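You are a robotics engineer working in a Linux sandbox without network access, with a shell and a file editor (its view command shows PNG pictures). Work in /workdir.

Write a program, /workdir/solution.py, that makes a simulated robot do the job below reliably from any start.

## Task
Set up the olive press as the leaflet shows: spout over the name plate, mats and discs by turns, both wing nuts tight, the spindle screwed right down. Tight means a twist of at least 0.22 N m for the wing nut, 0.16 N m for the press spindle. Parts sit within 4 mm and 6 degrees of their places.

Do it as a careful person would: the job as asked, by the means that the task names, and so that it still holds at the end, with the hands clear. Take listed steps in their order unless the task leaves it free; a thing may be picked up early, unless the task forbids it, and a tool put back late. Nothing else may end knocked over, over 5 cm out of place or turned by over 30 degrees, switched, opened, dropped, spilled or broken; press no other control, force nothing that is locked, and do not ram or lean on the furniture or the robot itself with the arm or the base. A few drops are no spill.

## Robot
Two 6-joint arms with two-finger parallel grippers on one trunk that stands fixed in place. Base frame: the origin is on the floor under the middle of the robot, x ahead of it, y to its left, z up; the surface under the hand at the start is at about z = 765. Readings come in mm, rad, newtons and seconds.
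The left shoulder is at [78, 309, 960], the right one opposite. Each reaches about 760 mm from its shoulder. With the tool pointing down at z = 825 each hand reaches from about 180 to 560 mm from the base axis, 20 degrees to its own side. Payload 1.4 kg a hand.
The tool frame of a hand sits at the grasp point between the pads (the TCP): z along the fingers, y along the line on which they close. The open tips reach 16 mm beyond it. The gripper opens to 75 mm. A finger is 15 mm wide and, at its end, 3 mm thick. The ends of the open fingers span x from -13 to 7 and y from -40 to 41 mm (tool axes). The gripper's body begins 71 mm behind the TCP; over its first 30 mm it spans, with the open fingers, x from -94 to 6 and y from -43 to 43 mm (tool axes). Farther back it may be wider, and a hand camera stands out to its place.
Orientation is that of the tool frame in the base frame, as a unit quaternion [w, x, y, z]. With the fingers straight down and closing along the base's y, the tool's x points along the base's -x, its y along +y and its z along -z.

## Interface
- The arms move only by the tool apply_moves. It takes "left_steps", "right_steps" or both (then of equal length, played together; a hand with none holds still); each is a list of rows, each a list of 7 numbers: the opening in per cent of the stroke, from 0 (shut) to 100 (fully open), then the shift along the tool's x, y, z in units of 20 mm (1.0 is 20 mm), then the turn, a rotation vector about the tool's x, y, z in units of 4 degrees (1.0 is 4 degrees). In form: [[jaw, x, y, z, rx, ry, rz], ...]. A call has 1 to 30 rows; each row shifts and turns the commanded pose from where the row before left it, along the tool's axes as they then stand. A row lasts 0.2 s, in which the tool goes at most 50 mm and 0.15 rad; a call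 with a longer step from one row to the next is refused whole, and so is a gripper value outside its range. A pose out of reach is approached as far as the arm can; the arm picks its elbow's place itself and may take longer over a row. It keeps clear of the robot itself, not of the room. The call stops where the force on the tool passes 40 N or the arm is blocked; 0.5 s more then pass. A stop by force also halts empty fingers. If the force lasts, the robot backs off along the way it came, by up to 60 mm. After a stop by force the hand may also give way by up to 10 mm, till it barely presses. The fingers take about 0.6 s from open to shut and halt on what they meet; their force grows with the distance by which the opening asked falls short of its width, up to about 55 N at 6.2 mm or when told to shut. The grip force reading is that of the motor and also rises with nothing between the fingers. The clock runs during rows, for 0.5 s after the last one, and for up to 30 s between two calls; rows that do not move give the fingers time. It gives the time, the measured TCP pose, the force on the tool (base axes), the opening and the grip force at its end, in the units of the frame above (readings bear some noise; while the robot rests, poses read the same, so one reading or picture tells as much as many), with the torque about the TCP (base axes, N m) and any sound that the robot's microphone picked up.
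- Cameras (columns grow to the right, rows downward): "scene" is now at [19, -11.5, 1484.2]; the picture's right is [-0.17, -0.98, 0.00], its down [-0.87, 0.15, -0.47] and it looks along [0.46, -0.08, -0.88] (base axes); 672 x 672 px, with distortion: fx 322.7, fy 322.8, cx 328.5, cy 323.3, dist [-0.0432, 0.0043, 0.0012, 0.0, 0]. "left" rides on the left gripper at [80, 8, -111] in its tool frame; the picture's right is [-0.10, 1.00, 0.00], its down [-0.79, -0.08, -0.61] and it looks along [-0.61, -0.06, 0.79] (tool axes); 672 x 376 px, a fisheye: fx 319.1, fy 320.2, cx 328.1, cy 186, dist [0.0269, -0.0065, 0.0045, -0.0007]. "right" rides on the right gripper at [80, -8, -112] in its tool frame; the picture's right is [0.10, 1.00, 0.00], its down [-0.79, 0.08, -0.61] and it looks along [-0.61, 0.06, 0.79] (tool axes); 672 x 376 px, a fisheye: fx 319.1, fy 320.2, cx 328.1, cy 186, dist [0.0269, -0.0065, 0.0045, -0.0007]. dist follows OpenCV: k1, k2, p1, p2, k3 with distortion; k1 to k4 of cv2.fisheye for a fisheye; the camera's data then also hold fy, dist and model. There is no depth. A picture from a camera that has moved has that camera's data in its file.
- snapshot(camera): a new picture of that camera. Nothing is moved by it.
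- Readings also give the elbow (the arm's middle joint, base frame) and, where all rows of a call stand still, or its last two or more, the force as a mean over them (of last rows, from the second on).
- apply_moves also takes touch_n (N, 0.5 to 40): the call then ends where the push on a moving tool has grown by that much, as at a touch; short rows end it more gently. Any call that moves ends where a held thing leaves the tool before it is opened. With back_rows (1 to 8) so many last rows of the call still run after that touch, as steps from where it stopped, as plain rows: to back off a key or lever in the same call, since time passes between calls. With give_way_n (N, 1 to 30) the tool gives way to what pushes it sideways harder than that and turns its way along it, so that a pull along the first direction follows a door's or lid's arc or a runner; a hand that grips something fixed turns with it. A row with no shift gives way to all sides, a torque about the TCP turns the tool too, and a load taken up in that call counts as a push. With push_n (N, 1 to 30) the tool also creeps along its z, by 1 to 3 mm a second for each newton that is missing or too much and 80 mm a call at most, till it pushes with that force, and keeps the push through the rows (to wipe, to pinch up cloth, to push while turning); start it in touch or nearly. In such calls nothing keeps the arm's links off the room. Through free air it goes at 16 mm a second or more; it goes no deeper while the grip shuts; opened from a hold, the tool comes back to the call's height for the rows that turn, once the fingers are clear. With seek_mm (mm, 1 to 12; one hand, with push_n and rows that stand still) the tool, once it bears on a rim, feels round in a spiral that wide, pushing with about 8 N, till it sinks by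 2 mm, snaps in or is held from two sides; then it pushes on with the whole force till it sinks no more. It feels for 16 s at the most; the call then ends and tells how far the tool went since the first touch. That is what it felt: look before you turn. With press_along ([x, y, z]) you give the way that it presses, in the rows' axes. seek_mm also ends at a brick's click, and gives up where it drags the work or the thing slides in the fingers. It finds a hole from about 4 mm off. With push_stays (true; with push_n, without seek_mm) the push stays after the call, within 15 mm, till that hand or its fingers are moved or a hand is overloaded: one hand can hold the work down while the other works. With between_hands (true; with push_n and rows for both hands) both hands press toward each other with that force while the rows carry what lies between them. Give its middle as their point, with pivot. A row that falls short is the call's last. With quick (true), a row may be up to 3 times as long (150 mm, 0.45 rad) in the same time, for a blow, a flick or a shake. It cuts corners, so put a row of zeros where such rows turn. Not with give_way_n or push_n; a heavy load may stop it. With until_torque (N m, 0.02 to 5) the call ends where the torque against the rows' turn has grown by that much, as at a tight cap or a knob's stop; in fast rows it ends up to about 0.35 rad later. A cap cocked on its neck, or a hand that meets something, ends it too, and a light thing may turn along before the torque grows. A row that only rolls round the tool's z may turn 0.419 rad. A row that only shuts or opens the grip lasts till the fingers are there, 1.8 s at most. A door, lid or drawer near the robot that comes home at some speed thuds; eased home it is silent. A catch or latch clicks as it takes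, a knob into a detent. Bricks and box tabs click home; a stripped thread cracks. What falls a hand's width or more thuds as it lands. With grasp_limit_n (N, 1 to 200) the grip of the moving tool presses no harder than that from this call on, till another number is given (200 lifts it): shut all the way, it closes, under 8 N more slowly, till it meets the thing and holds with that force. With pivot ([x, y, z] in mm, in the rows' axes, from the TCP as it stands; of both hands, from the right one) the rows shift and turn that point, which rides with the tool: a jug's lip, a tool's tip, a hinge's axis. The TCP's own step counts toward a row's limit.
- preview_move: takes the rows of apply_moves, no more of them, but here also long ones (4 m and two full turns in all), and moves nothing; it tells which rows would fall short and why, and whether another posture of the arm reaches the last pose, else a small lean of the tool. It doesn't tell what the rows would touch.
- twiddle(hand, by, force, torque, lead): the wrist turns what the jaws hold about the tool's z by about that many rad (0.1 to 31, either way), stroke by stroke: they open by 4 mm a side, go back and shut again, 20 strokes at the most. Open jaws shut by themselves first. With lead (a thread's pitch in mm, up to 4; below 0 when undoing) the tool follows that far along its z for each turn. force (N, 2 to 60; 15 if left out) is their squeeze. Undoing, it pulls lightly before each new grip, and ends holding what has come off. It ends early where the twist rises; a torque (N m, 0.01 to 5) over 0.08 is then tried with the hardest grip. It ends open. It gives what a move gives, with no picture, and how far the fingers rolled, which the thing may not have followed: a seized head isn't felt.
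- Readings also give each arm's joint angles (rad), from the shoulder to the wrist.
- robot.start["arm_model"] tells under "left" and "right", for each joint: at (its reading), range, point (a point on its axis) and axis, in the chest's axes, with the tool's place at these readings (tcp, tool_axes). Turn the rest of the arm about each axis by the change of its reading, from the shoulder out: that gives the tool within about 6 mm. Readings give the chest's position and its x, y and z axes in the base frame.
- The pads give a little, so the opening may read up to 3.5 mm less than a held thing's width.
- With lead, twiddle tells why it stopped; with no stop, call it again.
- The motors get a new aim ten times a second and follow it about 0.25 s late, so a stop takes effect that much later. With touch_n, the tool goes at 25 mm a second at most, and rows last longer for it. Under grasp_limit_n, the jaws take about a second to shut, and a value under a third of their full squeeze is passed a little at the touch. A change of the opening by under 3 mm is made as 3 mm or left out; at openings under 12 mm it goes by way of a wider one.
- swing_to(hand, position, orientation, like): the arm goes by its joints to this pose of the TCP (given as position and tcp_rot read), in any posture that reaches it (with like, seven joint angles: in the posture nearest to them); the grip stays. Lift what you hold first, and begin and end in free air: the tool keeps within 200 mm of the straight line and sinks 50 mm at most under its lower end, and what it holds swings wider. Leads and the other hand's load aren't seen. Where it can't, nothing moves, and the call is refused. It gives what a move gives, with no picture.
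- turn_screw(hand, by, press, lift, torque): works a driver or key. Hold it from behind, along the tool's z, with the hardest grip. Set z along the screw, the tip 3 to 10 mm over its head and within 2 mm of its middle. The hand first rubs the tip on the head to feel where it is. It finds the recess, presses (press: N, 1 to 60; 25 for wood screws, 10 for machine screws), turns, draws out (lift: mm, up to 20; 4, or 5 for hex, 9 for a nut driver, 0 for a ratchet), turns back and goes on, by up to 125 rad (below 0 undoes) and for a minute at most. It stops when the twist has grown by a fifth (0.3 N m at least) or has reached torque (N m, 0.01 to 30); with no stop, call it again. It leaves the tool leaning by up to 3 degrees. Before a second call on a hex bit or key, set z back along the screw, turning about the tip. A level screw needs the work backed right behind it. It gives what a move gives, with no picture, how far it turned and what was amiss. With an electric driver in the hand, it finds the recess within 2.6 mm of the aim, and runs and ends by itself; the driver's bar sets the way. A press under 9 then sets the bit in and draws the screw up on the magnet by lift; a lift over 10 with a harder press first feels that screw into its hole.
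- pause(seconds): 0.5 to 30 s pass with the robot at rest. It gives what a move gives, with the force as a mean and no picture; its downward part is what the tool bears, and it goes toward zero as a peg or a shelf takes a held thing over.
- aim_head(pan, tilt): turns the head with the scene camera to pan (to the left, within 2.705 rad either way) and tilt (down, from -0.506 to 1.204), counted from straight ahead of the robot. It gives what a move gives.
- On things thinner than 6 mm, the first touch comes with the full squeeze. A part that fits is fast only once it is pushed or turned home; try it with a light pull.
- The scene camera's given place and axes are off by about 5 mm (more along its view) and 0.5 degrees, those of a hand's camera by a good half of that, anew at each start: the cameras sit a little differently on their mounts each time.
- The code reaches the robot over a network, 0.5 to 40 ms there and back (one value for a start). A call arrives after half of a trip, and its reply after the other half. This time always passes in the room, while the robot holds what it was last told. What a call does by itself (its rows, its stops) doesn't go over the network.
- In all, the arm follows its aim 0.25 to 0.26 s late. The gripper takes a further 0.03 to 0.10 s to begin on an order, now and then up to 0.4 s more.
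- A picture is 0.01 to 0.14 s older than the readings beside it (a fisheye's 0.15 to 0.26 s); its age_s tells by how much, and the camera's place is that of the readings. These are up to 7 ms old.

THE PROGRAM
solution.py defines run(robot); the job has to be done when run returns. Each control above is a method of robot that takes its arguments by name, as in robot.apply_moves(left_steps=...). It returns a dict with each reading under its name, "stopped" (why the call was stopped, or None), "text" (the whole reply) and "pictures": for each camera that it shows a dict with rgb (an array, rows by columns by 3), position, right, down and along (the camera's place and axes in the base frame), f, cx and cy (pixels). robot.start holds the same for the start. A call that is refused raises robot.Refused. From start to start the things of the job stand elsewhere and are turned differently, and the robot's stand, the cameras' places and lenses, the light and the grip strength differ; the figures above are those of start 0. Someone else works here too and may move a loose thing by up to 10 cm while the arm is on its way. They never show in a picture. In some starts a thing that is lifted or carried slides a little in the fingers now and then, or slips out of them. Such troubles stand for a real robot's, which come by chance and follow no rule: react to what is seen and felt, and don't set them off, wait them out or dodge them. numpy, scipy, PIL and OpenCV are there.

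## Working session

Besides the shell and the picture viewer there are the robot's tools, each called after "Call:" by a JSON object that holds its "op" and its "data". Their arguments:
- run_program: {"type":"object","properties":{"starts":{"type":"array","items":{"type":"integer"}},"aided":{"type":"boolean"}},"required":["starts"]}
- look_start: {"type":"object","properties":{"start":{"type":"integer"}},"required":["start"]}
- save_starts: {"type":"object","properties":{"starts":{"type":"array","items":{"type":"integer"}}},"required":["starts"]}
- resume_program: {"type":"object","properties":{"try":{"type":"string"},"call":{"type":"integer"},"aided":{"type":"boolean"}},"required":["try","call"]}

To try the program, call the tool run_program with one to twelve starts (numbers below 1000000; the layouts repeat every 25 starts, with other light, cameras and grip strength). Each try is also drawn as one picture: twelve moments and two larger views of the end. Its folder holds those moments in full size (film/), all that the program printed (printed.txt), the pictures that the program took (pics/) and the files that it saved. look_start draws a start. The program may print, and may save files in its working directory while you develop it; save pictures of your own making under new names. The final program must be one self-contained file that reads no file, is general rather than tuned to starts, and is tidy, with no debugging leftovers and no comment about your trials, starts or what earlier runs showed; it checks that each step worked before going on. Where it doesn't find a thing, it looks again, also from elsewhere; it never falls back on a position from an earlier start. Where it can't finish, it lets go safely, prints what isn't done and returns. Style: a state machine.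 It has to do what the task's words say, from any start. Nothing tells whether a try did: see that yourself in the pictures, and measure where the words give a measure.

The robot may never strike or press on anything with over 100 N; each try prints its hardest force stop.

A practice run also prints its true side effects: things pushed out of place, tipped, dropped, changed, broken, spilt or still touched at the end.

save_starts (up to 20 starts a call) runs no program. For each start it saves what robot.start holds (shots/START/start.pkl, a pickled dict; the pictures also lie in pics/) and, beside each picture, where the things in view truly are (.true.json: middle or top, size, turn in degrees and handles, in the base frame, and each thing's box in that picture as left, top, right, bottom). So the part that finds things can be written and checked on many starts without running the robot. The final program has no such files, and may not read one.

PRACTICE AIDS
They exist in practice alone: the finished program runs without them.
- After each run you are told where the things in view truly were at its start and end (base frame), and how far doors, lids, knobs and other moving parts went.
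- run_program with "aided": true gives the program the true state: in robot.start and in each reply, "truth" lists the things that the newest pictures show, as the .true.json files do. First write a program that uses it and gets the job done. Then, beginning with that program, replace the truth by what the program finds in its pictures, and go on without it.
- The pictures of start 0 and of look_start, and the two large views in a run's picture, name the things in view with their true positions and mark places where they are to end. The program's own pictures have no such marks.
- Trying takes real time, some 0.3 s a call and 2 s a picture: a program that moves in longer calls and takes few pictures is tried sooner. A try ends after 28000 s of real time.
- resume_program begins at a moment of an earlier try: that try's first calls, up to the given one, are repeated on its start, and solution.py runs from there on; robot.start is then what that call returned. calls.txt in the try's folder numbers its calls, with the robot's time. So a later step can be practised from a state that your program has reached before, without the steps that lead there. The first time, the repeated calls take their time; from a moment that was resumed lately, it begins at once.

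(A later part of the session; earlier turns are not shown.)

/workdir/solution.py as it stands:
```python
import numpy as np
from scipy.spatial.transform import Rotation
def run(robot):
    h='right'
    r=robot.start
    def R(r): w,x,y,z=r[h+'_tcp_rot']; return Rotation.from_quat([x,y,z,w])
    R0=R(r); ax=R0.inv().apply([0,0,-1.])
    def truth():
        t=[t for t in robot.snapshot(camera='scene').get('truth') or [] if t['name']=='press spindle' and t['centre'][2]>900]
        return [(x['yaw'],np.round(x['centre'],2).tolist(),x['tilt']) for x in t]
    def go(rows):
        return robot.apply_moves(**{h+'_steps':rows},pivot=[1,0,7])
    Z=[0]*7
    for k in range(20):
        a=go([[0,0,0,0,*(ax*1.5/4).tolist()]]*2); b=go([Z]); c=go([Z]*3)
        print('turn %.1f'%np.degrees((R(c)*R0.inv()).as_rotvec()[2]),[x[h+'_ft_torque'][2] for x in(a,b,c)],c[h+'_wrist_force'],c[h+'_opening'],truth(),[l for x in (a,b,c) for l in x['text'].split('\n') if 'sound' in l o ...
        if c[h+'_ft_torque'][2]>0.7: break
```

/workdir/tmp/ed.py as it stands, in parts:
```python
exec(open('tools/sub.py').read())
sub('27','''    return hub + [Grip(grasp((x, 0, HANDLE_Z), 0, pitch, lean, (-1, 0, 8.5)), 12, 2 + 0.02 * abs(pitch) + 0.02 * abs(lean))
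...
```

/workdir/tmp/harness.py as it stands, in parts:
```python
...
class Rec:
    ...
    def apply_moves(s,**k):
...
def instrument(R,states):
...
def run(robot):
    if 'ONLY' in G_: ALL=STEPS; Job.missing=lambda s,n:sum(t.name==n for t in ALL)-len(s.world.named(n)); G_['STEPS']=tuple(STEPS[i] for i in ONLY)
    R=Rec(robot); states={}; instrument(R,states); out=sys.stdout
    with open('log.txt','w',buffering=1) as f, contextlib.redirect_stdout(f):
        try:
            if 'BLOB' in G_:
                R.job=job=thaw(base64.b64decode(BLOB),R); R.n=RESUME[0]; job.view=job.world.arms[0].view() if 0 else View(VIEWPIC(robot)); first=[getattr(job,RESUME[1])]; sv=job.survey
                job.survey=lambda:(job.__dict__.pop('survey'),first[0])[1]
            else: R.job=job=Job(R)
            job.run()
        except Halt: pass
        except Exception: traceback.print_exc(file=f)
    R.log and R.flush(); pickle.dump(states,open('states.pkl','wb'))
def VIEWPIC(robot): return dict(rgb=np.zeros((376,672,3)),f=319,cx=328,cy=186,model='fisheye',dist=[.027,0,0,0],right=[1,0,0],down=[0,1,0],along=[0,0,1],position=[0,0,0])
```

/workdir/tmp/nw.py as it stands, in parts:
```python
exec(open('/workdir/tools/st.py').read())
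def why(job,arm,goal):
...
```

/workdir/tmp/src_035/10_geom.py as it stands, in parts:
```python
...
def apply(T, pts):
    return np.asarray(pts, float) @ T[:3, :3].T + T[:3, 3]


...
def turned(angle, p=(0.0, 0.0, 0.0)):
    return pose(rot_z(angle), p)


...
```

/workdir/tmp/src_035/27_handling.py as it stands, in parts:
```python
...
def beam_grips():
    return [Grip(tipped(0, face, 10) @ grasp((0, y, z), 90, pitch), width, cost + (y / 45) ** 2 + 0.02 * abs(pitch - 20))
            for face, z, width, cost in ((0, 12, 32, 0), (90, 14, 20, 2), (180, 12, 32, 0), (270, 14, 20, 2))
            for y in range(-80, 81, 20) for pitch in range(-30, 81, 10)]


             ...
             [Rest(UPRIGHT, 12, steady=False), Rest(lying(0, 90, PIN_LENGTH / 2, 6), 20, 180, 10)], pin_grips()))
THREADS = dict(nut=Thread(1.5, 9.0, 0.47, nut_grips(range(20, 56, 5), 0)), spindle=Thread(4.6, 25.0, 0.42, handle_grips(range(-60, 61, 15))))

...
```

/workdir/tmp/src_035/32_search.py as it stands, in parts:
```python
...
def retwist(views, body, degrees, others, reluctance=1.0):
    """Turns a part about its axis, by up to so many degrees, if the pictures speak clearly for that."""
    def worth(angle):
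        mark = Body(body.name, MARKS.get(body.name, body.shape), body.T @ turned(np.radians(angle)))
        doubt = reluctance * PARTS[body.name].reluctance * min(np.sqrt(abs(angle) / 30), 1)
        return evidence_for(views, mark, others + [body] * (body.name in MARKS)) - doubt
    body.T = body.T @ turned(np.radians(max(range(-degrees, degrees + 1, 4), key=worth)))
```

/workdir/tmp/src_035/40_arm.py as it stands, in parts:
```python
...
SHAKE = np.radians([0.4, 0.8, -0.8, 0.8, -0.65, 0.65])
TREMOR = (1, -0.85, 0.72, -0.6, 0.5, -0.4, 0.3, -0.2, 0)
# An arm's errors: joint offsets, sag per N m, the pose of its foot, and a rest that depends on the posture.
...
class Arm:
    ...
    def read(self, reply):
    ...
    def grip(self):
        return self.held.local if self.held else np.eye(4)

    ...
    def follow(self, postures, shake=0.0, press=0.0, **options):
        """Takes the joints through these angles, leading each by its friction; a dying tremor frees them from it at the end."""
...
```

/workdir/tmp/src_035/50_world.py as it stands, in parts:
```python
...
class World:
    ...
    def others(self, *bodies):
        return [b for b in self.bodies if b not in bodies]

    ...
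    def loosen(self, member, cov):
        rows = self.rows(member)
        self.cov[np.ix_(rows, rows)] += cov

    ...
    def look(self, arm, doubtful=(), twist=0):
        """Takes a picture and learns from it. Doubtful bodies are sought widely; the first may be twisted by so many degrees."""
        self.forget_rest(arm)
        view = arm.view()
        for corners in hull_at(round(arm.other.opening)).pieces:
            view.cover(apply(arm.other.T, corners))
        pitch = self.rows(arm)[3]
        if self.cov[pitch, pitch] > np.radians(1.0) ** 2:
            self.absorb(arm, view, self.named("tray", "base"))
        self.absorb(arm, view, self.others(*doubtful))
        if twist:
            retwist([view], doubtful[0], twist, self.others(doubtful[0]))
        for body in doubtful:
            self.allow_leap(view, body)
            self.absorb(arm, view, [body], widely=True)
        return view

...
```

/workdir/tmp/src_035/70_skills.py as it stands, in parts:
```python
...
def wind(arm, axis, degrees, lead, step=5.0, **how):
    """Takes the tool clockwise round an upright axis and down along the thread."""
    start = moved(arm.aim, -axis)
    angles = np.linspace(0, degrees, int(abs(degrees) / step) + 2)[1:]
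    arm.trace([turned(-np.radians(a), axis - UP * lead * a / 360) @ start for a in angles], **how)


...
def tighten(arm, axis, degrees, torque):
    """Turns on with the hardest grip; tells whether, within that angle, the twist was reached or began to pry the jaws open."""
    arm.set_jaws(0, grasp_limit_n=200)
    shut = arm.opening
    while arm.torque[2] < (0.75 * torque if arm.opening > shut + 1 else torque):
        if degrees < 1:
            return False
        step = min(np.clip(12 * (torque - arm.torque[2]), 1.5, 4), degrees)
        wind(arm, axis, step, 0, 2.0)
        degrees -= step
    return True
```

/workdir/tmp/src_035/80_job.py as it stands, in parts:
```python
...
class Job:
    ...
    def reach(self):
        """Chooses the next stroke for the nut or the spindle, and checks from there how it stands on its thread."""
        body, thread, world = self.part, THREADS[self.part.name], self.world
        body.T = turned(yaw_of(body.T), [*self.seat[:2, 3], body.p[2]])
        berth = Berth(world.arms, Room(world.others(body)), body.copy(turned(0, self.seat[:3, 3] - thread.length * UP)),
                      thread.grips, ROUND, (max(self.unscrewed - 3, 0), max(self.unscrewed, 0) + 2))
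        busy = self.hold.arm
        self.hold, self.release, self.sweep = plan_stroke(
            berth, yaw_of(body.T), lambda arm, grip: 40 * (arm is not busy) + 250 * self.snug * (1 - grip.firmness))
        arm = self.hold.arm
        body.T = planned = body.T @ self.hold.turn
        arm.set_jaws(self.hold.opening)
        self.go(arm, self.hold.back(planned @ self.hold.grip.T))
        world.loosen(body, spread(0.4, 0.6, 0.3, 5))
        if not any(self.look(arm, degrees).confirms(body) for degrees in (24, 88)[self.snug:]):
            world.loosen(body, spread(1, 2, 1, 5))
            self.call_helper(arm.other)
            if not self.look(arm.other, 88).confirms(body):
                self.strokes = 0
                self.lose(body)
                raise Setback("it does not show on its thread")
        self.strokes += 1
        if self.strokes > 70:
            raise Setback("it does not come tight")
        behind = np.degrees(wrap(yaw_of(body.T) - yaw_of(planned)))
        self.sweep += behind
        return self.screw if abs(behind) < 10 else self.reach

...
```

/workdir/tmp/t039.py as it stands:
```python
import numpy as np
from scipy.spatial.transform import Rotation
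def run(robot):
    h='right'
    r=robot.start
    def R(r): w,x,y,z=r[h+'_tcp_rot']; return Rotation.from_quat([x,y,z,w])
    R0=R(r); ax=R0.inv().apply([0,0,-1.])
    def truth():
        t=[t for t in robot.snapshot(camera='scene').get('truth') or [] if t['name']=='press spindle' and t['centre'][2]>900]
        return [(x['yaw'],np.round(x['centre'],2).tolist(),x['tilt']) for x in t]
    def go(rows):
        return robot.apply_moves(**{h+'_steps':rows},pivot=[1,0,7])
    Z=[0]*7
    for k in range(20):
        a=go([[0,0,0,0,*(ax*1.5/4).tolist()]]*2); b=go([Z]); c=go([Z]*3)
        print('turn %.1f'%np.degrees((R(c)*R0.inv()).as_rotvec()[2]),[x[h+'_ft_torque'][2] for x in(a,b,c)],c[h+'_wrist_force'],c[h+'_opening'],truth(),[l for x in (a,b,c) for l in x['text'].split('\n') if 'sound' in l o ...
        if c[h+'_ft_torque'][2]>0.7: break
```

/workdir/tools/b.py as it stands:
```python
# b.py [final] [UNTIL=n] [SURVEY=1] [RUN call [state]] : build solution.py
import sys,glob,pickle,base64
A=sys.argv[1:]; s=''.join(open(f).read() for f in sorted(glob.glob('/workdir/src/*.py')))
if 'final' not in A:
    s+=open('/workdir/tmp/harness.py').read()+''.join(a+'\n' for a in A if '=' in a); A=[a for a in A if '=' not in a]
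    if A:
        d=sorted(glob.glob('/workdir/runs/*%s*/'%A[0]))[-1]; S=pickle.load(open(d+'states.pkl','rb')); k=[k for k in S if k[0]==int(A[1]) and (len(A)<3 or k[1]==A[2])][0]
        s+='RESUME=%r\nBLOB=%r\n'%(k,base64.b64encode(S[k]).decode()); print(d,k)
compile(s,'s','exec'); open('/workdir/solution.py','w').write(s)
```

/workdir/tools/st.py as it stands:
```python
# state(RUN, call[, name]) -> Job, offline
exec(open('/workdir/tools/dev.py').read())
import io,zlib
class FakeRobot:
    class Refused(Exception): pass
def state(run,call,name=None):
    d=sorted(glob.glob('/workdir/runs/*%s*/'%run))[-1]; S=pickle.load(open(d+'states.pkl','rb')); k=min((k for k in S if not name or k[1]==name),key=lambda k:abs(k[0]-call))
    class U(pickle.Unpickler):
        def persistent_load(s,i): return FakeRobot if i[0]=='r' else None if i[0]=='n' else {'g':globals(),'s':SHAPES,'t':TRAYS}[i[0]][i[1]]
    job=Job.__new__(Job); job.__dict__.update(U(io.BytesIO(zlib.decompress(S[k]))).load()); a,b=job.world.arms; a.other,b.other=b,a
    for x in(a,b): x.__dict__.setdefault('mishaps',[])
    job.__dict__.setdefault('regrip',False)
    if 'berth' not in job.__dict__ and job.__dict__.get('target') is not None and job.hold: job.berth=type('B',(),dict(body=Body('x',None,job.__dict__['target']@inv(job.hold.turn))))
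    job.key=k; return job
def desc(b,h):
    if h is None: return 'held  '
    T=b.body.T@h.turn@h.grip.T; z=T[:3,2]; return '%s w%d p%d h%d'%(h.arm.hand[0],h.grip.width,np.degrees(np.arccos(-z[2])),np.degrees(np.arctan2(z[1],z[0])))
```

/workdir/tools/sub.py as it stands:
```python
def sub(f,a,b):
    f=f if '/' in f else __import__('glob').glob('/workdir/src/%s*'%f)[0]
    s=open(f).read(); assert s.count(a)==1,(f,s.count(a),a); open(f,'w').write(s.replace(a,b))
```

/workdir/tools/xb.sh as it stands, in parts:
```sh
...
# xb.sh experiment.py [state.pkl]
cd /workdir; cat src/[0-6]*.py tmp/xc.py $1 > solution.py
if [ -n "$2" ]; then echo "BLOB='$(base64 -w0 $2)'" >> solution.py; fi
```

```bash
cd /workdir && python - <<'EOF'
exec(open('tools/st.py').read())
j=state('035_start135',1259,'screw'); print(j.key,j.sweep)
piv=apply(inv(j.hold.grip.T),(0,0,HANDLE_Z)).round(1).tolist(); ax=(inv(j.hold.grip.T)[:3,:3]@[0,0,-1.]).round(4).tolist(); print(piv,ax)
s=open('tmp/t039.py').read().replace('pivot=[1,0,7]','pivot=%r'%piv).replace('ax=R0.inv().apply([0,0,-1.])','ax=np.array(%r)'%ax).replace('    for k in range(20):','    robot.apply_moves(right_steps=[Z]*3,grasp_limit_n=200); print(truth())\n    for k in range(14):').replace("c[h+'_opening']","'axis %%.2f'%%(c[h+'_ft_torque'][2]-np.cross(R(c).apply(%r)/1000,c[h+'_wrist_force'])[2]),c[h+'_opening']"%piv)
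open('solution.py','w').write(s)
EOF
```

```text
(1259, 'screw') 70.18862360815827
[22.6, 0.0, 4.3] [0.1504, 0.5, 0.8529]
```

Call:
{"op": "resume_program", "data": {"try": "035_start135", "call": 1263, "aided": true}}

```text
start 135: the program ran to its end; ended at 2912 s after 34 calls; force stops 0; side effects: press screw is still touched; picture: runs/040_start135/film.png
truly, at the start (base frame, mm): olive press base middle [511.0, -60.0, 846.0], turned -90.0 degrees; oil pan middle [336.0, 235.0, 783.0], turned -24.0 degrees; centre pin middle [327.0, 129.0, 809.0], turned -94.0 degrees; steel disc middle [517.0, 122.0, 787.0], turned -94.0 degrees; filled olive mat middle [417.0, 128.0, 791.0], turned -94.0 degrees; steel disc middle [434.0, 227.0, 787.0], turned -94.0 degrees; filled olive mat middle [529.0, 221.0, 791.0], turned -94.0 degrees; filled olive mat middle [426.0, -238.0, 791.0], turned -91.0 degrees; cross beam middle [340.0, -330.0, 791.0], turned -81.0 degrees; pressing block middle [529.0, -357.0, 786.0], turned -91.0 degrees; wing nut middle [415.0, -316.0, 784.0], turned -21.0 degrees; wing nut middle [419.0, -397.0, 784.0], turned -126.0 degrees; press spindle middle [531.0, -250.0, 803.0], turned -81.0 degrees; press part tray middle [430.0, -308.0, 780.0], turned -91.0 degrees; press part tray middle [427.0, 193.0, 778.0], turned -94.0 degrees; wire napkin holder middle [630.0, 545.0, 811.0], turned 166.0 degrees
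truly, at the end (base frame, mm): olive press base middle [511.0, -60.0, 846.0], turned -90.0 degrees; oil pan middle [497.0, -60.0, 807.0], turned -90.0 degrees; steel disc middle [511.0, -60.0, 826.0], turned -114.0 degrees; filled olive mat middle [511.0, -60.0, 835.0], turned -86.0 degrees; steel disc middle [512.0, -58.0, 844.0], turned 154.0 degrees; filled olive mat middle [512.0, -60.0, 853.0], turned 166.0 degrees; filled olive mat middle [512.0, -59.0, 817.0], turned -152.0 degrees; cross beam middle [510.0, -59.0, 907.0], turned 90.0 degrees; pressing block middle [511.0, -59.0, 873.0], turned -2.0 degrees; wing nut middle [511.0, 15.0, 928.0], turned 23.0 degrees; wing nut middle [511.0, -135.0, 928.0], turned -123.0 degrees; press spindle middle [510.0, -59.0, 918.0], turned -110.0 degrees; olive press leaflet middle [726.0, -42.0, 898.0], turned -93.0 degrees; press part tray middle [427.0, 193.0, 778.0], turned -94.0 degrees; press part tray middle [430.0, -308.0, 780.0], turned -91.0 degrees; wire napkin holder middle [630.0, 545.0, 811.0], turned 166.0 degrees
[(-97.0, [510.0, -59.0, 918.0], 0)]
turn -1.7 [0.19, 0.15, 0.15] [-1.9, -1.2, 0.2] axis 0.19 10.2 [(-98.0, [510.0, -59.0, 918.0], 0)] []
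turn -4.5 [0.23, 0.22, 0.2] [-2.2, -2.6, -0.3] axis 0.25 10.2 [(-100.0, [510.0, -59.0, 918.0], 0)] []
turn -7.5 [0.3, 0.25, 0.23] [-1.8, -0.7, -0.3] axis 0.27 10.2 [(-103.0, [510.0, -59.0, 918.0], 0)] []
turn -9.8 [0.27, 0.24, 0.24] [-1.8, -1.8, 0.1] axis 0.27 10.2 [(-105.0, [510.0, -59.0, 918.0], 0)] []
turn -12.9 [0.29, 0.28, 0.24] [-2.3, -2.0, 0.6] axis 0.28 10.2 [(-108.0, [510.0, -59.0, 918.0], 0)] []
turn -15.3 [0.4, 0.4, 0.37] [-1.5, -2.4, -0.3] axis 0.39 10.2 [(-110.0, [510.0, -59.0, 918.0], 0)] []
turn -17.0 [0.65, 0.59, 0.61] [-2.1, -2.1, -0.4] axis 0.64 10.5 [(-110.0, [510.0, -59.0, 918.0], 0)] []
turn -18.7 [0.74, 0.81, 0.81] [-1.9, -2.0, -0.1] axis 0.84 10.5 [(-110.0, [510.0, -59.0, 918.0], 0)] []
```

```bash
cd /workdir && python - <<'EOF'
exec(open('tools/sub.py').read())
sub('80',"for degrees in (24, 88)[self.snug:]):","for degrees in ((88,) if self.snug else (24, 88))):")
sub('70','''    shut = arm.opening
    while arm.torque[2] < (0.75 * torque if arm.opening > shut + 1 else torque):
        if degrees < 1:
            return False
        step = min(np.clip(12 * (torque - arm.torque[2]), 1.5, 4), degrees)
        wind(arm, axis, step, 0, 2.0)
        degrees -= step
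    return True''','''    shut, twist = arm.opening, 0.0
    while twist < (0.8 * torque if arm.opening > shut + 1.5 else torque):
        if degrees < 1:
            return False
        step = min(np.clip(15 * (torque - twist), 2, 4), degrees)
        wind(arm, axis, step, 0, 2.0)
        arm.follow([arm.goal] * 3)
        degrees, twist = degrees - step, arm.torque[2]
    return True''')
sub('27',"Thread(1.5, 9.0, 0.47,","Thread(1.5, 9.0, 0.48,")
sub('40',"0.3, -0.2, 0)","0.3, -0.2, 0, 0, 0, 0)")
EOF
grep -n "def retwist" -B14 -A16 src/*.py | cut -c1-170; python - <<'EOF'
import re
print(open('/workdir/tmp/pl.py').read()[:2500])
EOF
```

```text
src/32_search.py-59-    return [np.array([x, y, TABLE]) for x in xs for y in ys]
src/32_search.py-60-
src/32_search.py-61-
src/32_search.py-62-def evidence_for(views, body, others):
src/32_search.py-63-    fits = [fit_one(view, body.copy(), spread(1, 1, 1, 2), others, (5, 2)) for view in views
src/32_search.py-64-            if np.linalg.norm(body.p - view.T[:3, 3]) < 520]
src/32_search.py-65-    return sum((share - 0.27) * amount for share, amount, _ in fits)
src/32_search.py-66-
src/32_search.py-67-
src/32_search.py-68-def likeliest(views, choices, others):
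src/32_search.py-69-    """That one of several poses or shapes of a thing for which the pictures hold the most evidence."""
src/32_search.py-70-    return max(choices, key=lambda body: evidence_for(views, body, others))
src/32_search.py-71-
src/32_search.py-72-
src/32_search.py:73:def retwist(views, body, degrees, others, reluctance=1.0):
src/32_search.py-74-    """Turns a part about its axis, by up to so many degrees, if the pictures speak clearly for that."""
src/32_search.py-75-    def worth(angle):
src/32_search.py-76-        mark = Body(body.name, MARKS.get(body.name, body.shape), body.T @ turned(np.radians(angle)))
src/32_search.py-77-        doubt = reluctance * PARTS[body.name].reluctance * min(np.sqrt(abs(angle) / 30), 1)
src/32_search.py-78-        return evidence_for(views, mark, others + [body] * (body.name in MARKS)) - doubt
src/32_search.py-79-    body.T = body.T @ turned(np.radians(max(range(-degrees, degrees + 1, 4), key=worth)))
exec(open('/workdir/tools/dev.py').read())
sys.path.insert(0,'tools'); from truths import things
class FR: pass
def build(s):
    r=FR(); r.start=pickle.load(open(f'shots/{s}/start.pkl','rb')); W=World([Arm(r,h) for h in('right','left')])
    for t in things(s):
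        k=NAMES.get(t['name']); c=np.array(t['centre'],float)
        if not k or k=='leaflet': continue
        yaw=np.radians(t['yaw']+(90 if k in('base','pan','beam') else 0)); T=turned(yaw,[*c[:2],t['foot_top_z'][0]]); sh=SHAPES[k]
        if k=='pan': T=T@pose(p=(15,0,0))
        if k=='tray': sh=TRAYS[int(c[1]<-60)]; T=turned(yaw,[*c[:2],TABLE])
        if k=='beam' and t['tilt']>8: T=turned(wrap(yaw,np.pi),c)@tipped(0,t['tilt']*(1 if t['tilt']>50 else -1),0)@pose(p=(0,0,-10))
        elif k=='beam': T[2,3]=c[2]-10
        if k=='spindle' and t['tilt']>8: T=turned(yaw,[*c[:2],c[2]])@tipped(t['tilt']*SG,0,0)@pose(p=(0,0,-30))
        W.add(Body(k,sh,T),np.eye(6))
    B=W.named('base')[0]; W.add(Body('leaflet',SHAPES['leaflet'],turned(0,[B.p[0]+110,B.p[1]+40,TABLE])),np.eye(6)); return W,B
SG=int(os.environ.get('SG',1))
def desc(b,h):
    T=b.body.T@h.turn@h.grip.T; z=T[:3,2]; return '%s w%d p%d h%d'%(h.arm.hand[0],h.grip.width,np.degrees(np.arccos(-z[2])),np.degrees(np.arctan2(z[1],z[0])))
if __name__=='__main__':
  for s in map(int,sys.argv[1].split(',')):
    W,B=build(s); fitted=[]; out='%d'%s
    for st in STEPS:
        seat=B.T@pose(p=(0,st.y,st.z)); on=[b for b in [B]+fitted if b.name==st.onto][0]; rise=on.p[2]+st.mouth-seat[2,3]+HOVER; t0=time.time()
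        C=[b for b in W.named(st.name) if b not in fitted]
        if not C: out+=' |%s missing'%st.name; C=[Body(st.name,SHAPES[st.name],seat)]; W.add(C[0],np.eye(6)); b=C[0]
        elif len(sys.argv)>2 and st.name not in sys.argv[2].split(','): b=C[0]
        else:
            (c,ch),b=min(((plan_move(W,b,seat,(st.drop,rise)),b) for b in C),key=lambda x:x[0][0])
            out+=' |%s %.0f %s%s'%(st.name,c,' ; '.join(desc(*l[0])+'>'+desc(*l[1]).split(' ',2)[2] for l in ch),' T%d'%(time.time()-t0)*(time.time()-t0>3))
        b.T=raised(seat,-THREADS[st.name].length) if st.name in THREADS else seat; fitted.append(b)
    print(out,flush=True)
```

```bash
cd /workdir && python - <<'EOF'
exec(open('tools/sub.py').read())
sub('32','''    """Turns a part about its axis, by up to so many degrees, if the pictures speak clearly for that."""''','''    """Turns a part about its axis, by up to so many degrees, if the pictures speak clearly for that; gives the angle."""''')
sub('32','''    body.T = body.T @ turned(np.radians(max(range(-degrees, degrees + 1, 4), key=worth)))''','''    best = max(range(-degrees, degrees + 1, 4), key=worth)
    body.T = body.T @ turned(np.radians(best))
    return best''')
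sub('50','''        if twist:
            retwist([view], doubtful[0], twist, self.others(doubtful[0]))
''','''        if twist and retwist([view], doubtful[0], twist, self.others(doubtful[0])):
            turn = np.r_[0, 0, 0, np.radians(3) * doubtful[0].local[:3, 2]]
            self.loosen(doubtful[0], np.outer(turn, turn))
''')
sub('27',"((0, 12, 32, 0), (90, 14, 20, 2),","((0, 12, 32, 0), (0, 16, 32, 3), (90, 14, 20, 2),")
EOF
cat tools/dev.py | head -8; time python tmp/pl.py 3,12,20,1,5,16 beam
```

```text
import glob,pickle,sys,os,time
from PIL import Image
for f in sorted(glob.glob('/workdir/src/*.py')): exec(compile(open(f).read(),f,'exec'))
np.set_printoptions(precision=2,suppress=True,linewidth=170)
def logs(run):
    d=run if '/' in run else sorted(glob.glob('/workdir/runs/*%s*/'%run))[-1]
    return [e for f in sorted(glob.glob(d+'log*.pkl')) for e in chunks(f)]
def chunks(f):
3 |beam 30 r w20 p10 h-91>p90 h-10
12 |beam 24 l w32 p56 h-65>p50 h-90
20 |beam 18 l w32 p51 h-83>p50 h-90
1 |beam 14 l w32 p50 h-91>p50 h-90
5 |beam 23 r w32 p29 h-88>p29 h89
16 |beam 25 l w32 p50 h-105>p50 h-89
real	0m2.072s
user	0m1.914s
sys	0m0.191s
```

```bash
cd /workdir && python - <<'EOF'
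exec(open('tools/sub.py').read())
H='/workdir/tmp/harness.py'
sub(H,"    R=Rec(robot); states={}; instrument(R,states); out=sys.stdout\n","""    R=Rec(robot); states={}; FN=Job.run.__code__.co_filename; instrument(R,states); out=sys.stdout; hit=set()
    try:
        M=sys.monitoring; M.use_tool_id(1,'c')
        def line(c,n):
            if c.co_filename==FN: hit.add((c.co_qualname,n))
            return M.DISABLE
        M.register_callback(1,M.events.LINE,line); M.set_events(1,M.events.LINE)
    except Exception as e: print('no coverage',e)
""")
sub(H,"        except Exception: traceback.print_exc(file=f)\n","        except Exception: traceback.print_exc(file=f); traceback.print_exc(file=out)\n    pickle.dump(hit,open('cover.pkl','wb')); print(open('log.txt').read().strip().split('\\n')[-1][:100])\n")
EOF
python tools/b.py && rm -rf tmp/src_041 && cp -r src tmp/src_041
```

```text
(no output)
```

Call:
{"op": "run_program", "data": {"starts": [150,151,152,153,155,157,158,161,162,166]}}

```text
start 150: the program ran to its end; ended at 3191 s after 1275 calls; force stops 0; side effects: none; picture: runs/041_start150/film.png
truly, at the start (base frame, mm): olive press base middle [511.0, -60.0, 846.0], turned -90.0 degrees; oil pan middle [345.0, 235.0, 783.0], turned -18.0 degrees; centre pin middle [346.0, 129.0, 809.0], turned -88.0 degrees; steel disc middle [536.0, 140.0, 787.0], turned -88.0 degrees; filled olive mat middle [436.0, 136.0, 791.0], turned -88.0 degrees; steel disc middle [443.0, 237.0, 787.0], turned -88.0 degrees; filled olive mat middle [538.0, 240.0, 791.0], turned -88.0 degrees; filled olive mat middle [426.0, -238.0, 791.0], turned -91.0 degrees; cross beam middle [330.0, -306.0, 791.0], turned -91.0 degrees; pressing block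 middle [529.0, -357.0, 786.0], turned -91.0 degrees; wing nut middle [415.0, -316.0, 784.0], turned -21.0 degrees; wing nut middle [392.0, -364.0, 784.0], turned 168.0 degrees; press spindle middle [571.0, -277.0, 786.0], turned -128.0 degrees; press part tray middle [430.0, -308.0, 780.0], turned -91.0 degrees; press part tray middle [439.0, 202.0, 778.0], turned -88.0 degrees; wire napkin holder middle [630.0, 545.0, 811.0], turned 166.0 degrees
truly, at the end (base frame, mm): olive press base middle [511.0, -60.0, 846.0], turned -90.0 degrees; oil pan middle [496.0, -60.0, 807.0], turned -90.0 degrees; steel disc middle [511.0, -60.0, 844.0], turned -106.0 degrees; filled olive mat middle [511.0, -60.0, 835.0], turned -169.0 degrees; steel disc middle [512.0, -61.0, 826.0], turned -168.0 degrees; filled olive mat middle [510.0, -61.0, 853.0], turned -138.0 degrees; filled olive mat middle [511.0, -60.0, 817.0], turned -170.0 degrees; cross beam middle [511.0, -61.0, 907.0], turned -90.0 degrees; pressing block middle [511.0, -60.0, 873.0], turned -22.0 degrees; wing nut middle [511.0, 15.0, 928.0], turned 19.0 degrees; wing nut middle [511.0, -135.0, 928.0], turned -162.0 degrees; press spindle middle [511.0, -61.0, 918.0], turned 131.0 degrees; press part tray middle [430.0, -308.0, 780.0], turned -91.0 degrees; press part tray middle [439.0, 202.0, 778.0], turned -88.0 degrees; wire napkin holder middle [630.0, 545.0, 811.0], turned 166.0 degrees; white napkin middle [630.0, 545.0, 778.0], its own corners [[723.0, 600.0, 777.0], [717.0, 602.0, 778.0], [718.0, 597.0, 779.0], [718.0, 595.0, 780.0]], 27% lying open
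The press is set up.

start 151: the program ran to its end; ended at 3116 s after 1218 calls; force stops 0; side effects: none; picture: runs/041_start151/film.png
truly, at the start (base frame, mm): olive press base middle [511.0, -60.0, 846.0], turned -90.0 degrees; oil pan middle [333.0, 232.0, 783.0], turned -20.0 degrees; centre pin middle [330.0, 126.0, 809.0], turned -90.0 degrees; steel disc middle [520.0, 129.0, 787.0], turned -90.0 degrees; filled olive mat middle [420.0, 130.0, 791.0], turned -90.0 degrees; steel disc middle [431.0, 230.0, 787.0], turned -90.0 degrees; filled olive mat middle [526.0, 229.0, 791.0], turned -90.0 degrees; filled olive mat middle [426.0, -238.0, 791.0], turned -91.0 degrees; cross beam middle [330.0, -306.0, 791.0], turned -91.0 degrees; pressing block middle [640.0, -352.0, 778.0], turned -125.0 degrees; wing nut middle [465.0, -325.0, 784.0], turned -70.0 degrees; wing nut middle [383.0, -398.0, 784.0], turned -127.0 degrees; press spindle middle [531.0, -250.0, 803.0], turned -81.0 degrees; press part tray middle [430.0, -308.0, 780.0], turned -91.0 degrees; press part tray middle [426.0, 195.0, 778.0], turned -90.0 degrees; wire napkin holder middle [630.0, 545.0, 811.0], turned 166.0 degrees
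truly, at the end (base frame, mm): olive press base middle [510.0, -60.0, 846.0], turned -90.0 degrees; oil pan middle [494.0, -60.0, 807.0], turned -89.0 degrees; steel disc middle [509.0, -60.0, 844.0], turned -127.0 degrees; filled olive mat middle [507.0, -60.0, 853.0], turned 142.0 degrees; steel disc middle [509.0, -59.0, 826.0], turned -169.0 degrees; filled olive mat middle [509.0, -61.0, 835.0], turned -20.0 degrees; filled olive mat middle [508.0, -59.0, 817.0], turned 178.0 degrees; cross beam middle [509.0, -61.0, 907.0], turned -90.0 degrees; pressing block middle [508.0, -60.0, 873.0], turned -164.0 degrees; wing nut middle [510.0, -135.0, 928.0], turned -2.0 degrees; wing nut middle [509.0, 15.0, 928.0], turned -116.0 degrees; press spindle middle [509.0, -61.0, 918.0], turned -110.0 degrees; press part tray middle [430.0, -308.0, 780.0], turned -91.0 degrees; press part tray middle [425.0, 195.0, 778.0], turned -91.0 degrees; wire napkin holder middle [630.0, 545.0, 811.0], turned 166.0 degrees; white napkin middle [630.0, 545.0, 778.0], its own corners [[723.0, 600.0, 777.0], [717.0, 602.0, 778.0], [718.0, 597.0, 779.0], [718.0, 595.0, 780.0]], 27% lying open
The press is set up.

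start 152: the program ran to its end; ended at 3187 s after 1262 calls; force stops 0; side effects: none; picture: runs/041_start152/film.png
truly, at the start (base frame, mm): olive press base middle [511.0, -60.0, 846.0], turned -90.0 degrees; oil pan middle [344.0, 237.0, 783.0], turned -19.0 degrees; centre pin middle [343.0, 131.0, 809.0], turned -89.0 degrees; steel disc middle [533.0, 138.0, 787.0], turned -89.0 degrees; filled olive mat middle [433.0, 137.0, 791.0], turned -89.0 degrees; steel disc middle [442.0, 237.0, 787.0], turned -89.0 degrees; filled olive mat middle [537.0, 238.0, 791.0], turned -89.0 degrees; filled olive mat middle [426.0, -238.0, 791.0], turned -91.0 degrees; cross beam middle [313.0, -327.0, 791.0], turned 77.0 degrees; pressing block middle [616.0, -320.0, 778.0], turned -175.0 degrees; wing nut middle [389.0, -307.0, 784.0], turned 91.0 degrees; wing nut middle [485.0, -406.0, 784.0], turned 167.0 degrees; press spindle middle [531.0, -250.0, 803.0], turned -81.0 degrees; press part tray middle [438.0, 202.0, 778.0], turned -89.0 degrees; press part tray middle [430.0, -308.0, 780.0], turned -91.0 degrees
truly, at the end (base frame, mm): olive press base middle [511.0, -60.0, 846.0], turned -90.0 degrees; oil pan middle [496.0, -60.0, 807.0], turned -90.0 degrees; steel disc middle [511.0, -61.0, 826.0], turned -109.0 degrees; filled olive mat middle [510.0, -61.0, 835.0], turned -158.0 degrees; steel disc middle [510.0, -60.0, 844.0], turned -20.0 degrees; filled olive mat middle [512.0, -61.0, 853.0], turned -160.0 degrees; filled olive mat middle [510.0, -61.0, 817.0], turned -163.0 degrees; cross beam middle [511.0, -61.0, 907.0], turned 90.0 degrees; pressing block middle [511.0, -59.0, 873.0], turned -114.0 degrees; wing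 nut middle [511.0, 15.0, 928.0], turned -157.0 degrees; wing nut middle [511.0, -135.0, 928.0], turned -129.0 degrees; press spindle middle [511.0, -61.0, 918.0], turned -110.0 degrees; press part tray middle [430.0, -308.0, 780.0], turned -91.0 degrees; press part tray middle [437.0, 202.0, 778.0], turned -90.0 degrees; wire napkin holder middle [630.0, 545.0, 811.0], turned 166.0 degrees; white napkin middle [630.0, 545.0, 778.0], its own corners [[723.0, 600.0, 777.0], [717.0, 602.0, 778.0], [718.0, 597.0, 779.0], [718.0, 595.0, 780.0]], 27% lying open
The press is set up.

start 153: the program ran to its end; ended at 3271 s after 1280 calls; force stops 0; side effects: none; picture: runs/041_start153/film.png
truly, at the start (base frame, mm): olive press base middle [511.0, -60.0, 846.0], turned -90.0 degrees; oil pan middle [349.0, 230.0, 783.0], turned -21.0 degrees; centre pin middle [345.0, 124.0, 809.0], turned -91.0 degrees; steel disc middle [535.0, 125.0, 787.0], turned -91.0 degrees; filled olive mat middle [435.0, 127.0, 791.0], turned -91.0 degrees; steel disc middle [447.0, 227.0, 787.0], turned -91.0 degrees; filled olive mat middle [542.0, 225.0, 791.0], turned -91.0 degrees; filled olive mat middle [426.0, -238.0, 791.0], turned -91.0 degrees; cross beam middle [251.0, -340.0, 781.0], turned -92.0 degrees; pressing block middle [529.0, -357.0, 786.0], turned -91.0 degrees; wing nut middle [392.0, -327.0, 784.0], turned 99.0 degrees; wing nut middle [406.0, -395.0, 784.0], turned -112.0 degrees; press spindle middle [531.0, -250.0, 803.0], turned -81.0 degrees; press part tray middle [430.0, -308.0, 780.0], turned -91.0 degrees; press part tray middle [441.0, 192.0, 778.0], turned -91.0 degrees; wire napkin holder middle [630.0, 545.0, 811.0],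 turned 166.0 degrees
truly, at the end (base frame, mm): olive press base middle [511.0, -60.0, 846.0], turned -90.0 degrees; oil pan middle [496.0, -61.0, 807.0], turned -87.0 degrees; steel disc middle [511.0, -61.0, 844.0], turned -120.0 degrees; filled olive mat middle [512.0, -60.0, 835.0], turned -82.0 degrees; steel disc middle [511.0, -60.0, 826.0], turned -161.0 degrees; filled olive mat middle [510.0, -60.0, 853.0], turned 177.0 degrees; filled olive mat middle [510.0, -60.0, 817.0], turned -32.0 degrees; cross beam middle [510.0, -60.0, 907.0], turned 90.0 degrees; pressing block middle [510.0, -59.0, 873.0], turned -8.0 degrees; wing nut middle [511.0, -135.0, 928.0], turned 55.0 degrees; wing nut middle [511.0, 15.0, 928.0], turned 19.0 degrees; press spindle middle [510.0, -60.0, 918.0], turned -110.0 degrees; press part tray middle [430.0, -308.0, 780.0], turned -91.0 degrees; press part tray middle [441.0, 192.0, 778.0], turned -91.0 degrees; wire napkin holder middle [630.0, 545.0, 811.0], turned 166.0 degrees; white napkin middle [630.0, 545.0, 778.0], its own corners [[723.0, 600.0, 777.0], [717.0, 602.0, 778.0], [718.0, 597.0, 779.0], [718.0, 595.0, 780.0]], 27% lying open
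The press is set up.

start 155: the program ran to its end; ended at 3261 s after 1293 calls; force stops 0; side effects: none; picture: runs/041_start155/film.png
truly, at the start (base frame, mm): olive press base middle [545.0, -6.0, 846.0], turned -90.0 degrees; oil pan middle [381.0, 277.0, 783.0], turned -20.0 degrees; centre pin middle [380.0, 171.0, 809.0], turned -90.0 degrees; steel disc middle [570.0, 176.0, 787.0], turned -90.0 degrees; filled olive mat middle [470.0, 176.0, 791.0], turned -90.0 degrees; steel disc middle [480.0, 276.0, 787.0], turned -90.0 degrees; filled olive mat middle [575.0, 276.0, 791.0], turned -90.0 degrees; filled olive mat middle [476.0, -188.0, 791.0], turned -91.0 degrees; cross beam middle [375.0, -367.0, 788.0], turned 92.0 degrees; pressing block middle [579.0, -307.0, 786.0], turned -91.0 degrees; wing nut middle [465.0, -266.0, 784.0], turned -21.0 degrees; wing nut middle [485.0, -343.0, 784.0], turned 92.0 degrees; press spindle middle [581.0, -200.0, 803.0], turned -81.0 degrees; press part tray middle [475.0, 241.0, 778.0], turned -90.0 degrees; press part tray middle [480.0, -258.0, 780.0], turned -91.0 degrees
truly, at the end (base frame, mm): olive press base middle [544.0, -6.0, 846.0], turned -89.0 degrees; oil pan middle [530.0, -7.0, 807.0], turned -89.0 degrees; steel disc middle [544.0, -6.0, 826.0], turned -83.0 degrees; filled olive mat middle [545.0, -6.0, 817.0], turned -10.0 degrees; steel disc middle [545.0, -6.0, 844.0], turned -170.0 degrees; filled olive mat middle [544.0, -7.0, 835.0], turned 161.0 degrees; filled olive mat middle [544.0, -5.0, 853.0], turned -52.0 degrees; cross beam middle [544.0, -6.0, 907.0], turned -89.0 degrees; pressing block middle [544.0, -6.0, 873.0], turned -51.0 degrees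; wing nut middle [544.0, 69.0, 928.0], turned 74.0 degrees; wing nut middle [545.0, -81.0, 928.0], turned 52.0 degrees; press spindle middle [544.0, -6.0, 918.0], turned -89.0 degrees; press part tray middle [480.0, -258.0, 780.0], turned -91.0 degrees; press part tray middle [475.0, 241.0, 778.0], turned -90.0 degrees
The press is set up.

start 157: the program ran to its end; ended at 3033 s after 1192 calls; force stops 0; side effects: none; picture: runs/041_start157/film.png
truly, at the start (base frame, mm): olive press base middle [511.0, -60.0, 846.0], turned -90.0 degrees; oil pan middle [338.0, 224.0, 783.0], turned -16.0 degrees; centre pin middle [343.0, 118.0, 809.0], turned -86.0 degrees; steel disc middle [532.0, 136.0, 787.0], turned -86.0 degrees; filled olive mat middle [432.0, 129.0, 791.0], turned -86.0 degrees; steel disc middle [436.0, 230.0, 787.0], turned -86.0 degrees; filled olive mat middle [530.0, 236.0, 791.0], turned -86.0 degrees; filled olive mat middle [426.0, -238.0, 791.0], turned -91.0 degrees; cross beam middle [350.0, -352.0, 790.0], turned 92.0 degrees; pressing block middle [529.0, -357.0, 786.0], turned -91.0 degrees; wing nut middle [424.0, -294.0, 784.0], turned 4.0 degrees; wing nut middle [464.0, -409.0, 784.0], turned -90.0 degrees; press spindle middle [531.0, -250.0, 803.0], turned -81.0 degrees; press part tray middle [430.0, -308.0, 780.0], turned -91.0 degrees; press part tray middle [433.0, 194.0, 778.0], turned -86.0 degrees; wire napkin holder middle [630.0, 545.0, 811.0], turned 166.0 degrees
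truly, at the end (base frame, mm): olive press base middle [510.0, -60.0, 846.0], turned -91.0 degrees; oil pan middle [495.0, -60.0, 807.0], turned -89.0 degrees; steel disc middle [510.0, -61.0, 826.0], turned -64.0 degrees; filled olive mat middle [511.0, -59.0, 835.0], turned -51.0 degrees; steel disc middle [510.0, -60.0, 844.0], turned -148.0 degrees; filled olive mat middle [510.0, -61.0, 853.0], turned 148.0 degrees; filled olive mat middle [511.0, -61.0, 817.0], turned -162.0 degrees; cross beam middle [510.0, -60.0, 907.0], turned -91.0 degrees; pressing block middle [510.0, -60.0, 873.0], turned 48.0 degrees; wing nut middle [511.0, 15.0, 928.0], turned 23.0 degrees; wing nut middle [510.0, -135.0, 928.0], turned -126.0 degrees; press spindle middle [510.0, -60.0, 918.0], turned -128.0 degrees; press part tray middle [430.0, -308.0, 780.0], turned -91.0 degrees; press part tray middle [433.0, 194.0, 778.0], turned -86.0 degrees; wire napkin holder middle [630.0, 545.0, 811.0], turned 166.0 degrees; white napkin middle [630.0, 545.0, 778.0], its own corners [[723.0, 600.0, 777.0], [717.0, 602.0, 778.0], [718.0, 597.0, 779.0], [718.0, 595.0, 780.0]], 27% lying open
The press is set up.

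start 158: the program ran to its end; ended at 3048 s after 1183 calls; force stops 0; side effects: none; picture: runs/041_start158/film.png
truly, at the start (base frame, mm): olive press base middle [511.0, -60.0, 846.0], turned -90.0 degrees; oil pan middle [350.0, 234.0, 783.0], turned -20.0 degrees; centre pin middle [348.0, 128.0, 809.0], turned -90.0 degrees; steel disc middle [538.0, 133.0, 787.0], turned -90.0 degrees; filled olive mat middle [438.0, 133.0, 791.0], turned -90.0 degrees; steel disc middle [448.0, 233.0, 787.0], turned -90.0 degrees; filled olive mat middle [543.0, 233.0, 791.0], turned -90.0 degrees; filled olive mat middle [426.0, -238.0, 791.0], turned -91.0 degrees; cross beam middle [328.0, -279.0, 791.0], turned 103.0 degrees; pressing block middle [529.0, -357.0, 786.0], turned -91.0 degrees; wing nut middle [415.0, -316.0, 784.0], turned -21.0 degrees; wing nut middle [467.0, -372.0, 784.0], turned 108.0 degrees; press spindle middle [531.0, -250.0, 803.0], turned -81.0 degrees; press part tray middle [430.0, -308.0, 780.0], turned -91.0 degrees; press part tray middle [443.0, 198.0, 778.0], turned -90.0 degrees; wire napkin holder middle [630.0, 545.0, 811.0], turned 166.0 degrees
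truly, at the end (base frame, mm): olive press base middle [511.0, -60.0, 846.0], turned -90.0 degrees; oil pan middle [497.0, -61.0, 807.0], turned -89.0 degrees; steel disc middle [511.0, -60.0, 844.0], turned -130.0 degrees; filled olive mat middle [511.0, -61.0, 835.0], turned -18.0 degrees; steel disc middle [511.0, -61.0, 826.0], turned -125.0 degrees; filled olive mat middle [510.0, -59.0, 853.0], turned -130.0 degrees; filled olive mat middle [511.0, -60.0, 817.0], turned -93.0 degrees; cross beam middle [511.0, -59.0, 907.0], turned -90.0 degrees; pressing block middle [511.0, -59.0, 873.0], turned 29.0 degrees; wing nut middle [511.0, 15.0, 928.0], turned 21.0 degrees; wing nut middle [511.0, -135.0, 928.0], turned -122.0 degrees; press spindle middle [511.0, -59.0, 918.0], turned -127.0 degrees; press part tray middle [430.0, -308.0, 780.0], turned -91.0 degrees; press part tray middle [443.0, 198.0, 778.0], turned -90.0 degrees; wire napkin holder middle [630.0, 545.0, 811.0], turned 166.0 degrees; white napkin middle [630.0, 545.0, 778.0], its own corners [[723.0, 600.0, 777.0], [717.0, 602.0, 778.0], [718.0, 597.0, 779.0], [718.0, 595.0, 780.0]], 27% lying open
The press is set up.

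start 161: the program ran to its end; ended at 3228 s after 1320 calls; force stops 0; side effects: none; picture: runs/041_start161/film.png
truly, at the start (base frame, mm): olive press base middle [511.0, -60.0, 846.0], turned -90.0 degrees; oil pan middle [329.0, 234.0, 783.0], turned -22.0 degrees; centre pin middle [323.0, 128.0, 809.0], turned -92.0 degrees; steel disc middle [513.0, 126.0, 787.0], turned -92.0 degrees; filled olive mat middle [413.0, 130.0, 791.0], turned -92.0 degrees; steel disc middle [427.0, 229.0, 787.0], turned -92.0 degrees; filled olive mat middle [522.0, 226.0, 791.0], turned -92.0 degrees; filled olive mat middle [426.0, -238.0, 791.0], turned -91.0 degrees; cross beam middle [291.0, -375.0, 788.0], turned 99.0 degrees; pressing block middle [636.0, -358.0, 778.0], turned -30.0 degrees; wing nut middle [392.0, -331.0, 784.0], turned 173.0 degrees; wing nut middle [381.0, -446.0, 776.0], turned -4.0 degrees; press spindle middle [531.0, -250.0, 803.0], turned -81.0 degrees; press part tray middle [430.0, -308.0, 780.0], turned -91.0 degrees; press part tray middle [421.0, 195.0, 778.0], turned -92.0 degrees; wire napkin holder middle [630.0, 545.0, 811.0], turned 166.0 degrees
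truly, at the end (base frame, mm): olive press base middle [511.0, -60.0, 846.0], turned -90.0 degrees; oil pan middle [495.0, -60.0, 807.0], turned -89.0 degrees; steel disc middle [509.0, -60.0, 844.0], turned -131.0 degrees; filled olive mat middle [509.0, -60.0, 835.0], turned -142.0 degrees; steel disc middle [510.0, -60.0, 826.0], turned 147.0 degrees; filled olive mat middle [509.0, -61.0, 853.0], turned -41.0 degrees; filled olive mat middle [509.0, -60.0, 817.0], turned -163.0 degrees; cross beam middle [510.0, -60.0, 907.0], turned -90.0 degrees; pressing block middle [509.0, -59.0, 873.0], turned -10.0 degrees; wing nut middle [511.0, 15.0, 928.0], turned -170.0 degrees; wing nut middle [511.0, -135.0, 928.0], turned 6.0 degrees; press spindle middle [510.0, -60.0, 918.0], turned -100.0 degrees; press part tray middle [430.0, -308.0, 780.0], turned -91.0 degrees; press part tray middle [421.0, 195.0, 778.0], turned -92.0 degrees; wire napkin holder middle [630.0, 545.0, 811.0], turned 166.0 degrees; white napkin middle [630.0, 545.0, 778.0], its own corners [[723.0, 600.0, 777.0], [717.0, 602.0, 778.0], [718.0, 597.0, 779.0], [718.0, 595.0, 780.0]], 27% lying open
The press is set up.

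start 162: the program ran to its end; ended at 3145 s after 1258 calls; force stops 0; side effects: none; picture: runs/041_start162/film.png
truly, at the start (base frame, mm): olive press base middle [511.0, -60.0, 846.0], turned -90.0 degrees; oil pan middle [336.0, 237.0, 783.0], turned -18.0 degrees; centre pin middle [338.0, 131.0, 809.0], turned -88.0 degrees; steel disc middle [528.0, 143.0, 787.0], turned -88.0 degrees; filled olive mat middle [428.0, 140.0, 791.0], turned -88.0 degrees; steel disc middle [434.0, 240.0, 787.0], turned -88.0 degrees; filled olive mat middle [529.0, 243.0, 791.0], turned -88.0 degrees; filled olive mat middle [426.0, -238.0, 791.0], turned -91.0 degrees; cross beam middle [262.0, -371.0, 782.0], turned -88.0 degrees; pressing block middle [529.0, -357.0, 786.0], turned -91.0 degrees; wing nut middle [478.0, -301.0, 784.0], turned -170.0 degrees; wing nut middle [378.0, -360.0, 784.0], turned 169.0 degrees; press spindle middle [531.0, -250.0, 803.0], turned -81.0 degrees; press part tray middle [430.0, -308.0, 780.0], turned -91.0 degrees; press part tray middle [430.0, 205.0, 778.0], turned -88.0 degrees; wire napkin holder middle [630.0, 545.0, 811.0], turned 166.0 degrees
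truly, at the end (base frame, mm): olive press base middle [511.0, -60.0, 846.0], turned -90.0 degrees; oil pan middle [496.0, -60.0, 807.0], turned -90.0 degrees; steel disc middle [511.0, -61.0, 844.0], turned -135.0 degrees; filled olive mat middle [510.0, -60.0, 835.0], turned -28.0 degrees; steel disc middle [512.0, -61.0, 826.0], turned 168.0 degrees; filled olive mat middle [511.0, -61.0, 853.0], turned -63.0 degrees; filled olive mat middle [511.0, -61.0, 817.0], turned -152.0 degrees; cross beam middle [511.0, -60.0, 907.0], turned -90.0 degrees; pressing block middle [511.0, -60.0, 873.0], turned 29.0 degrees; wing nut middle [511.0, 15.0, 928.0], turned -160.0 degrees; wing nut middle [511.0, -135.0, 928.0], turned -173.0 degrees; press spindle middle [511.0, -60.0, 918.0], turned -89.0 degrees; press part tray middle [430.0, -308.0, 780.0], turned -91.0 degrees; press part tray middle [430.0, 205.0, 778.0], turned -88.0 degrees; wire napkin holder middle [630.0, 545.0, 811.0], turned 166.0 degrees; white napkin middle [630.0, 545.0, 778.0], its own corners [[723.0, 600.0, 777.0], [717.0, 602.0, 778.0], [718.0, 597.0, 779.0], [718.0, 595.0, 780.0]], 27% lying open
The press is set up.

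start 166: the program ran to its end; ended at 3708 s after 1487 calls; force stops 0; side effects: none; picture: runs/041_start166/film.png
truly, at the start (base frame, mm): olive press base middle [552.0, -14.0, 846.0], turned -89.0 degrees; oil pan middle [358.0, 249.0, 784.0], turned -98.0 degrees; centre pin middle [378.0, 175.0, 809.0], turned -91.0 degrees; steel disc middle [569.0, 175.0, 787.0], turned -91.0 degrees; filled olive mat middle [469.0, 177.0, 791.0], turned -91.0 degrees; steel disc middle [481.0, 277.0, 787.0], turned -91.0 degrees; filled olive mat middle [576.0, 275.0, 791.0], turned -91.0 degrees; filled olive mat middle [476.0, -188.0, 791.0], turned -91.0 degrees; cross beam middle [340.0, -275.0, 789.0], turned 75.0 degrees; pressing block middle [579.0, -307.0, 786.0], turned -91.0 degrees; wing nut middle [492.0, -263.0, 784.0], turned 58.0 degrees; wing nut middle [478.0, -326.0, 784.0], turned 9.0 degrees; press spindle middle [581.0, -200.0, 803.0], turned -81.0 degrees; press part tray middle [480.0, -258.0, 780.0], turned -91.0 degrees; press part tray middle [475.0, 242.0, 778.0], turned -91.0 degrees
truly, at the end (base frame, mm): olive press base middle [552.0, -14.0, 846.0], turned -90.0 degrees; oil pan middle [537.0, -14.0, 807.0], turned -89.0 degrees; steel disc middle [552.0, -15.0, 844.0], turned -140.0 degrees; filled olive mat middle [553.0, -14.0, 835.0], turned -151.0 degrees; steel disc middle [552.0, -15.0, 826.0], turned -171.0 degrees; filled olive mat middle [551.0, -14.0, 853.0], turned -56.0 degrees; filled olive mat middle [552.0, -13.0, 817.0], turned -141.0 degrees; cross beam middle [552.0, -13.0, 907.0], turned 90.0 degrees; pressing block middle [552.0, -14.0, 873.0], turned 29.0 degrees; wing nut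 middle [553.0, -89.0, 928.0], turned 55.0 degrees; wing nut middle [552.0, 61.0, 928.0], turned 18.0 degrees; press spindle middle [552.0, -13.0, 918.0], turned -89.0 degrees; press part tray middle [480.0, -258.0, 780.0], turned -91.0 degrees; press part tray middle [475.0, 242.0, 778.0], turned -91.0 degrees
The press is set up.
```

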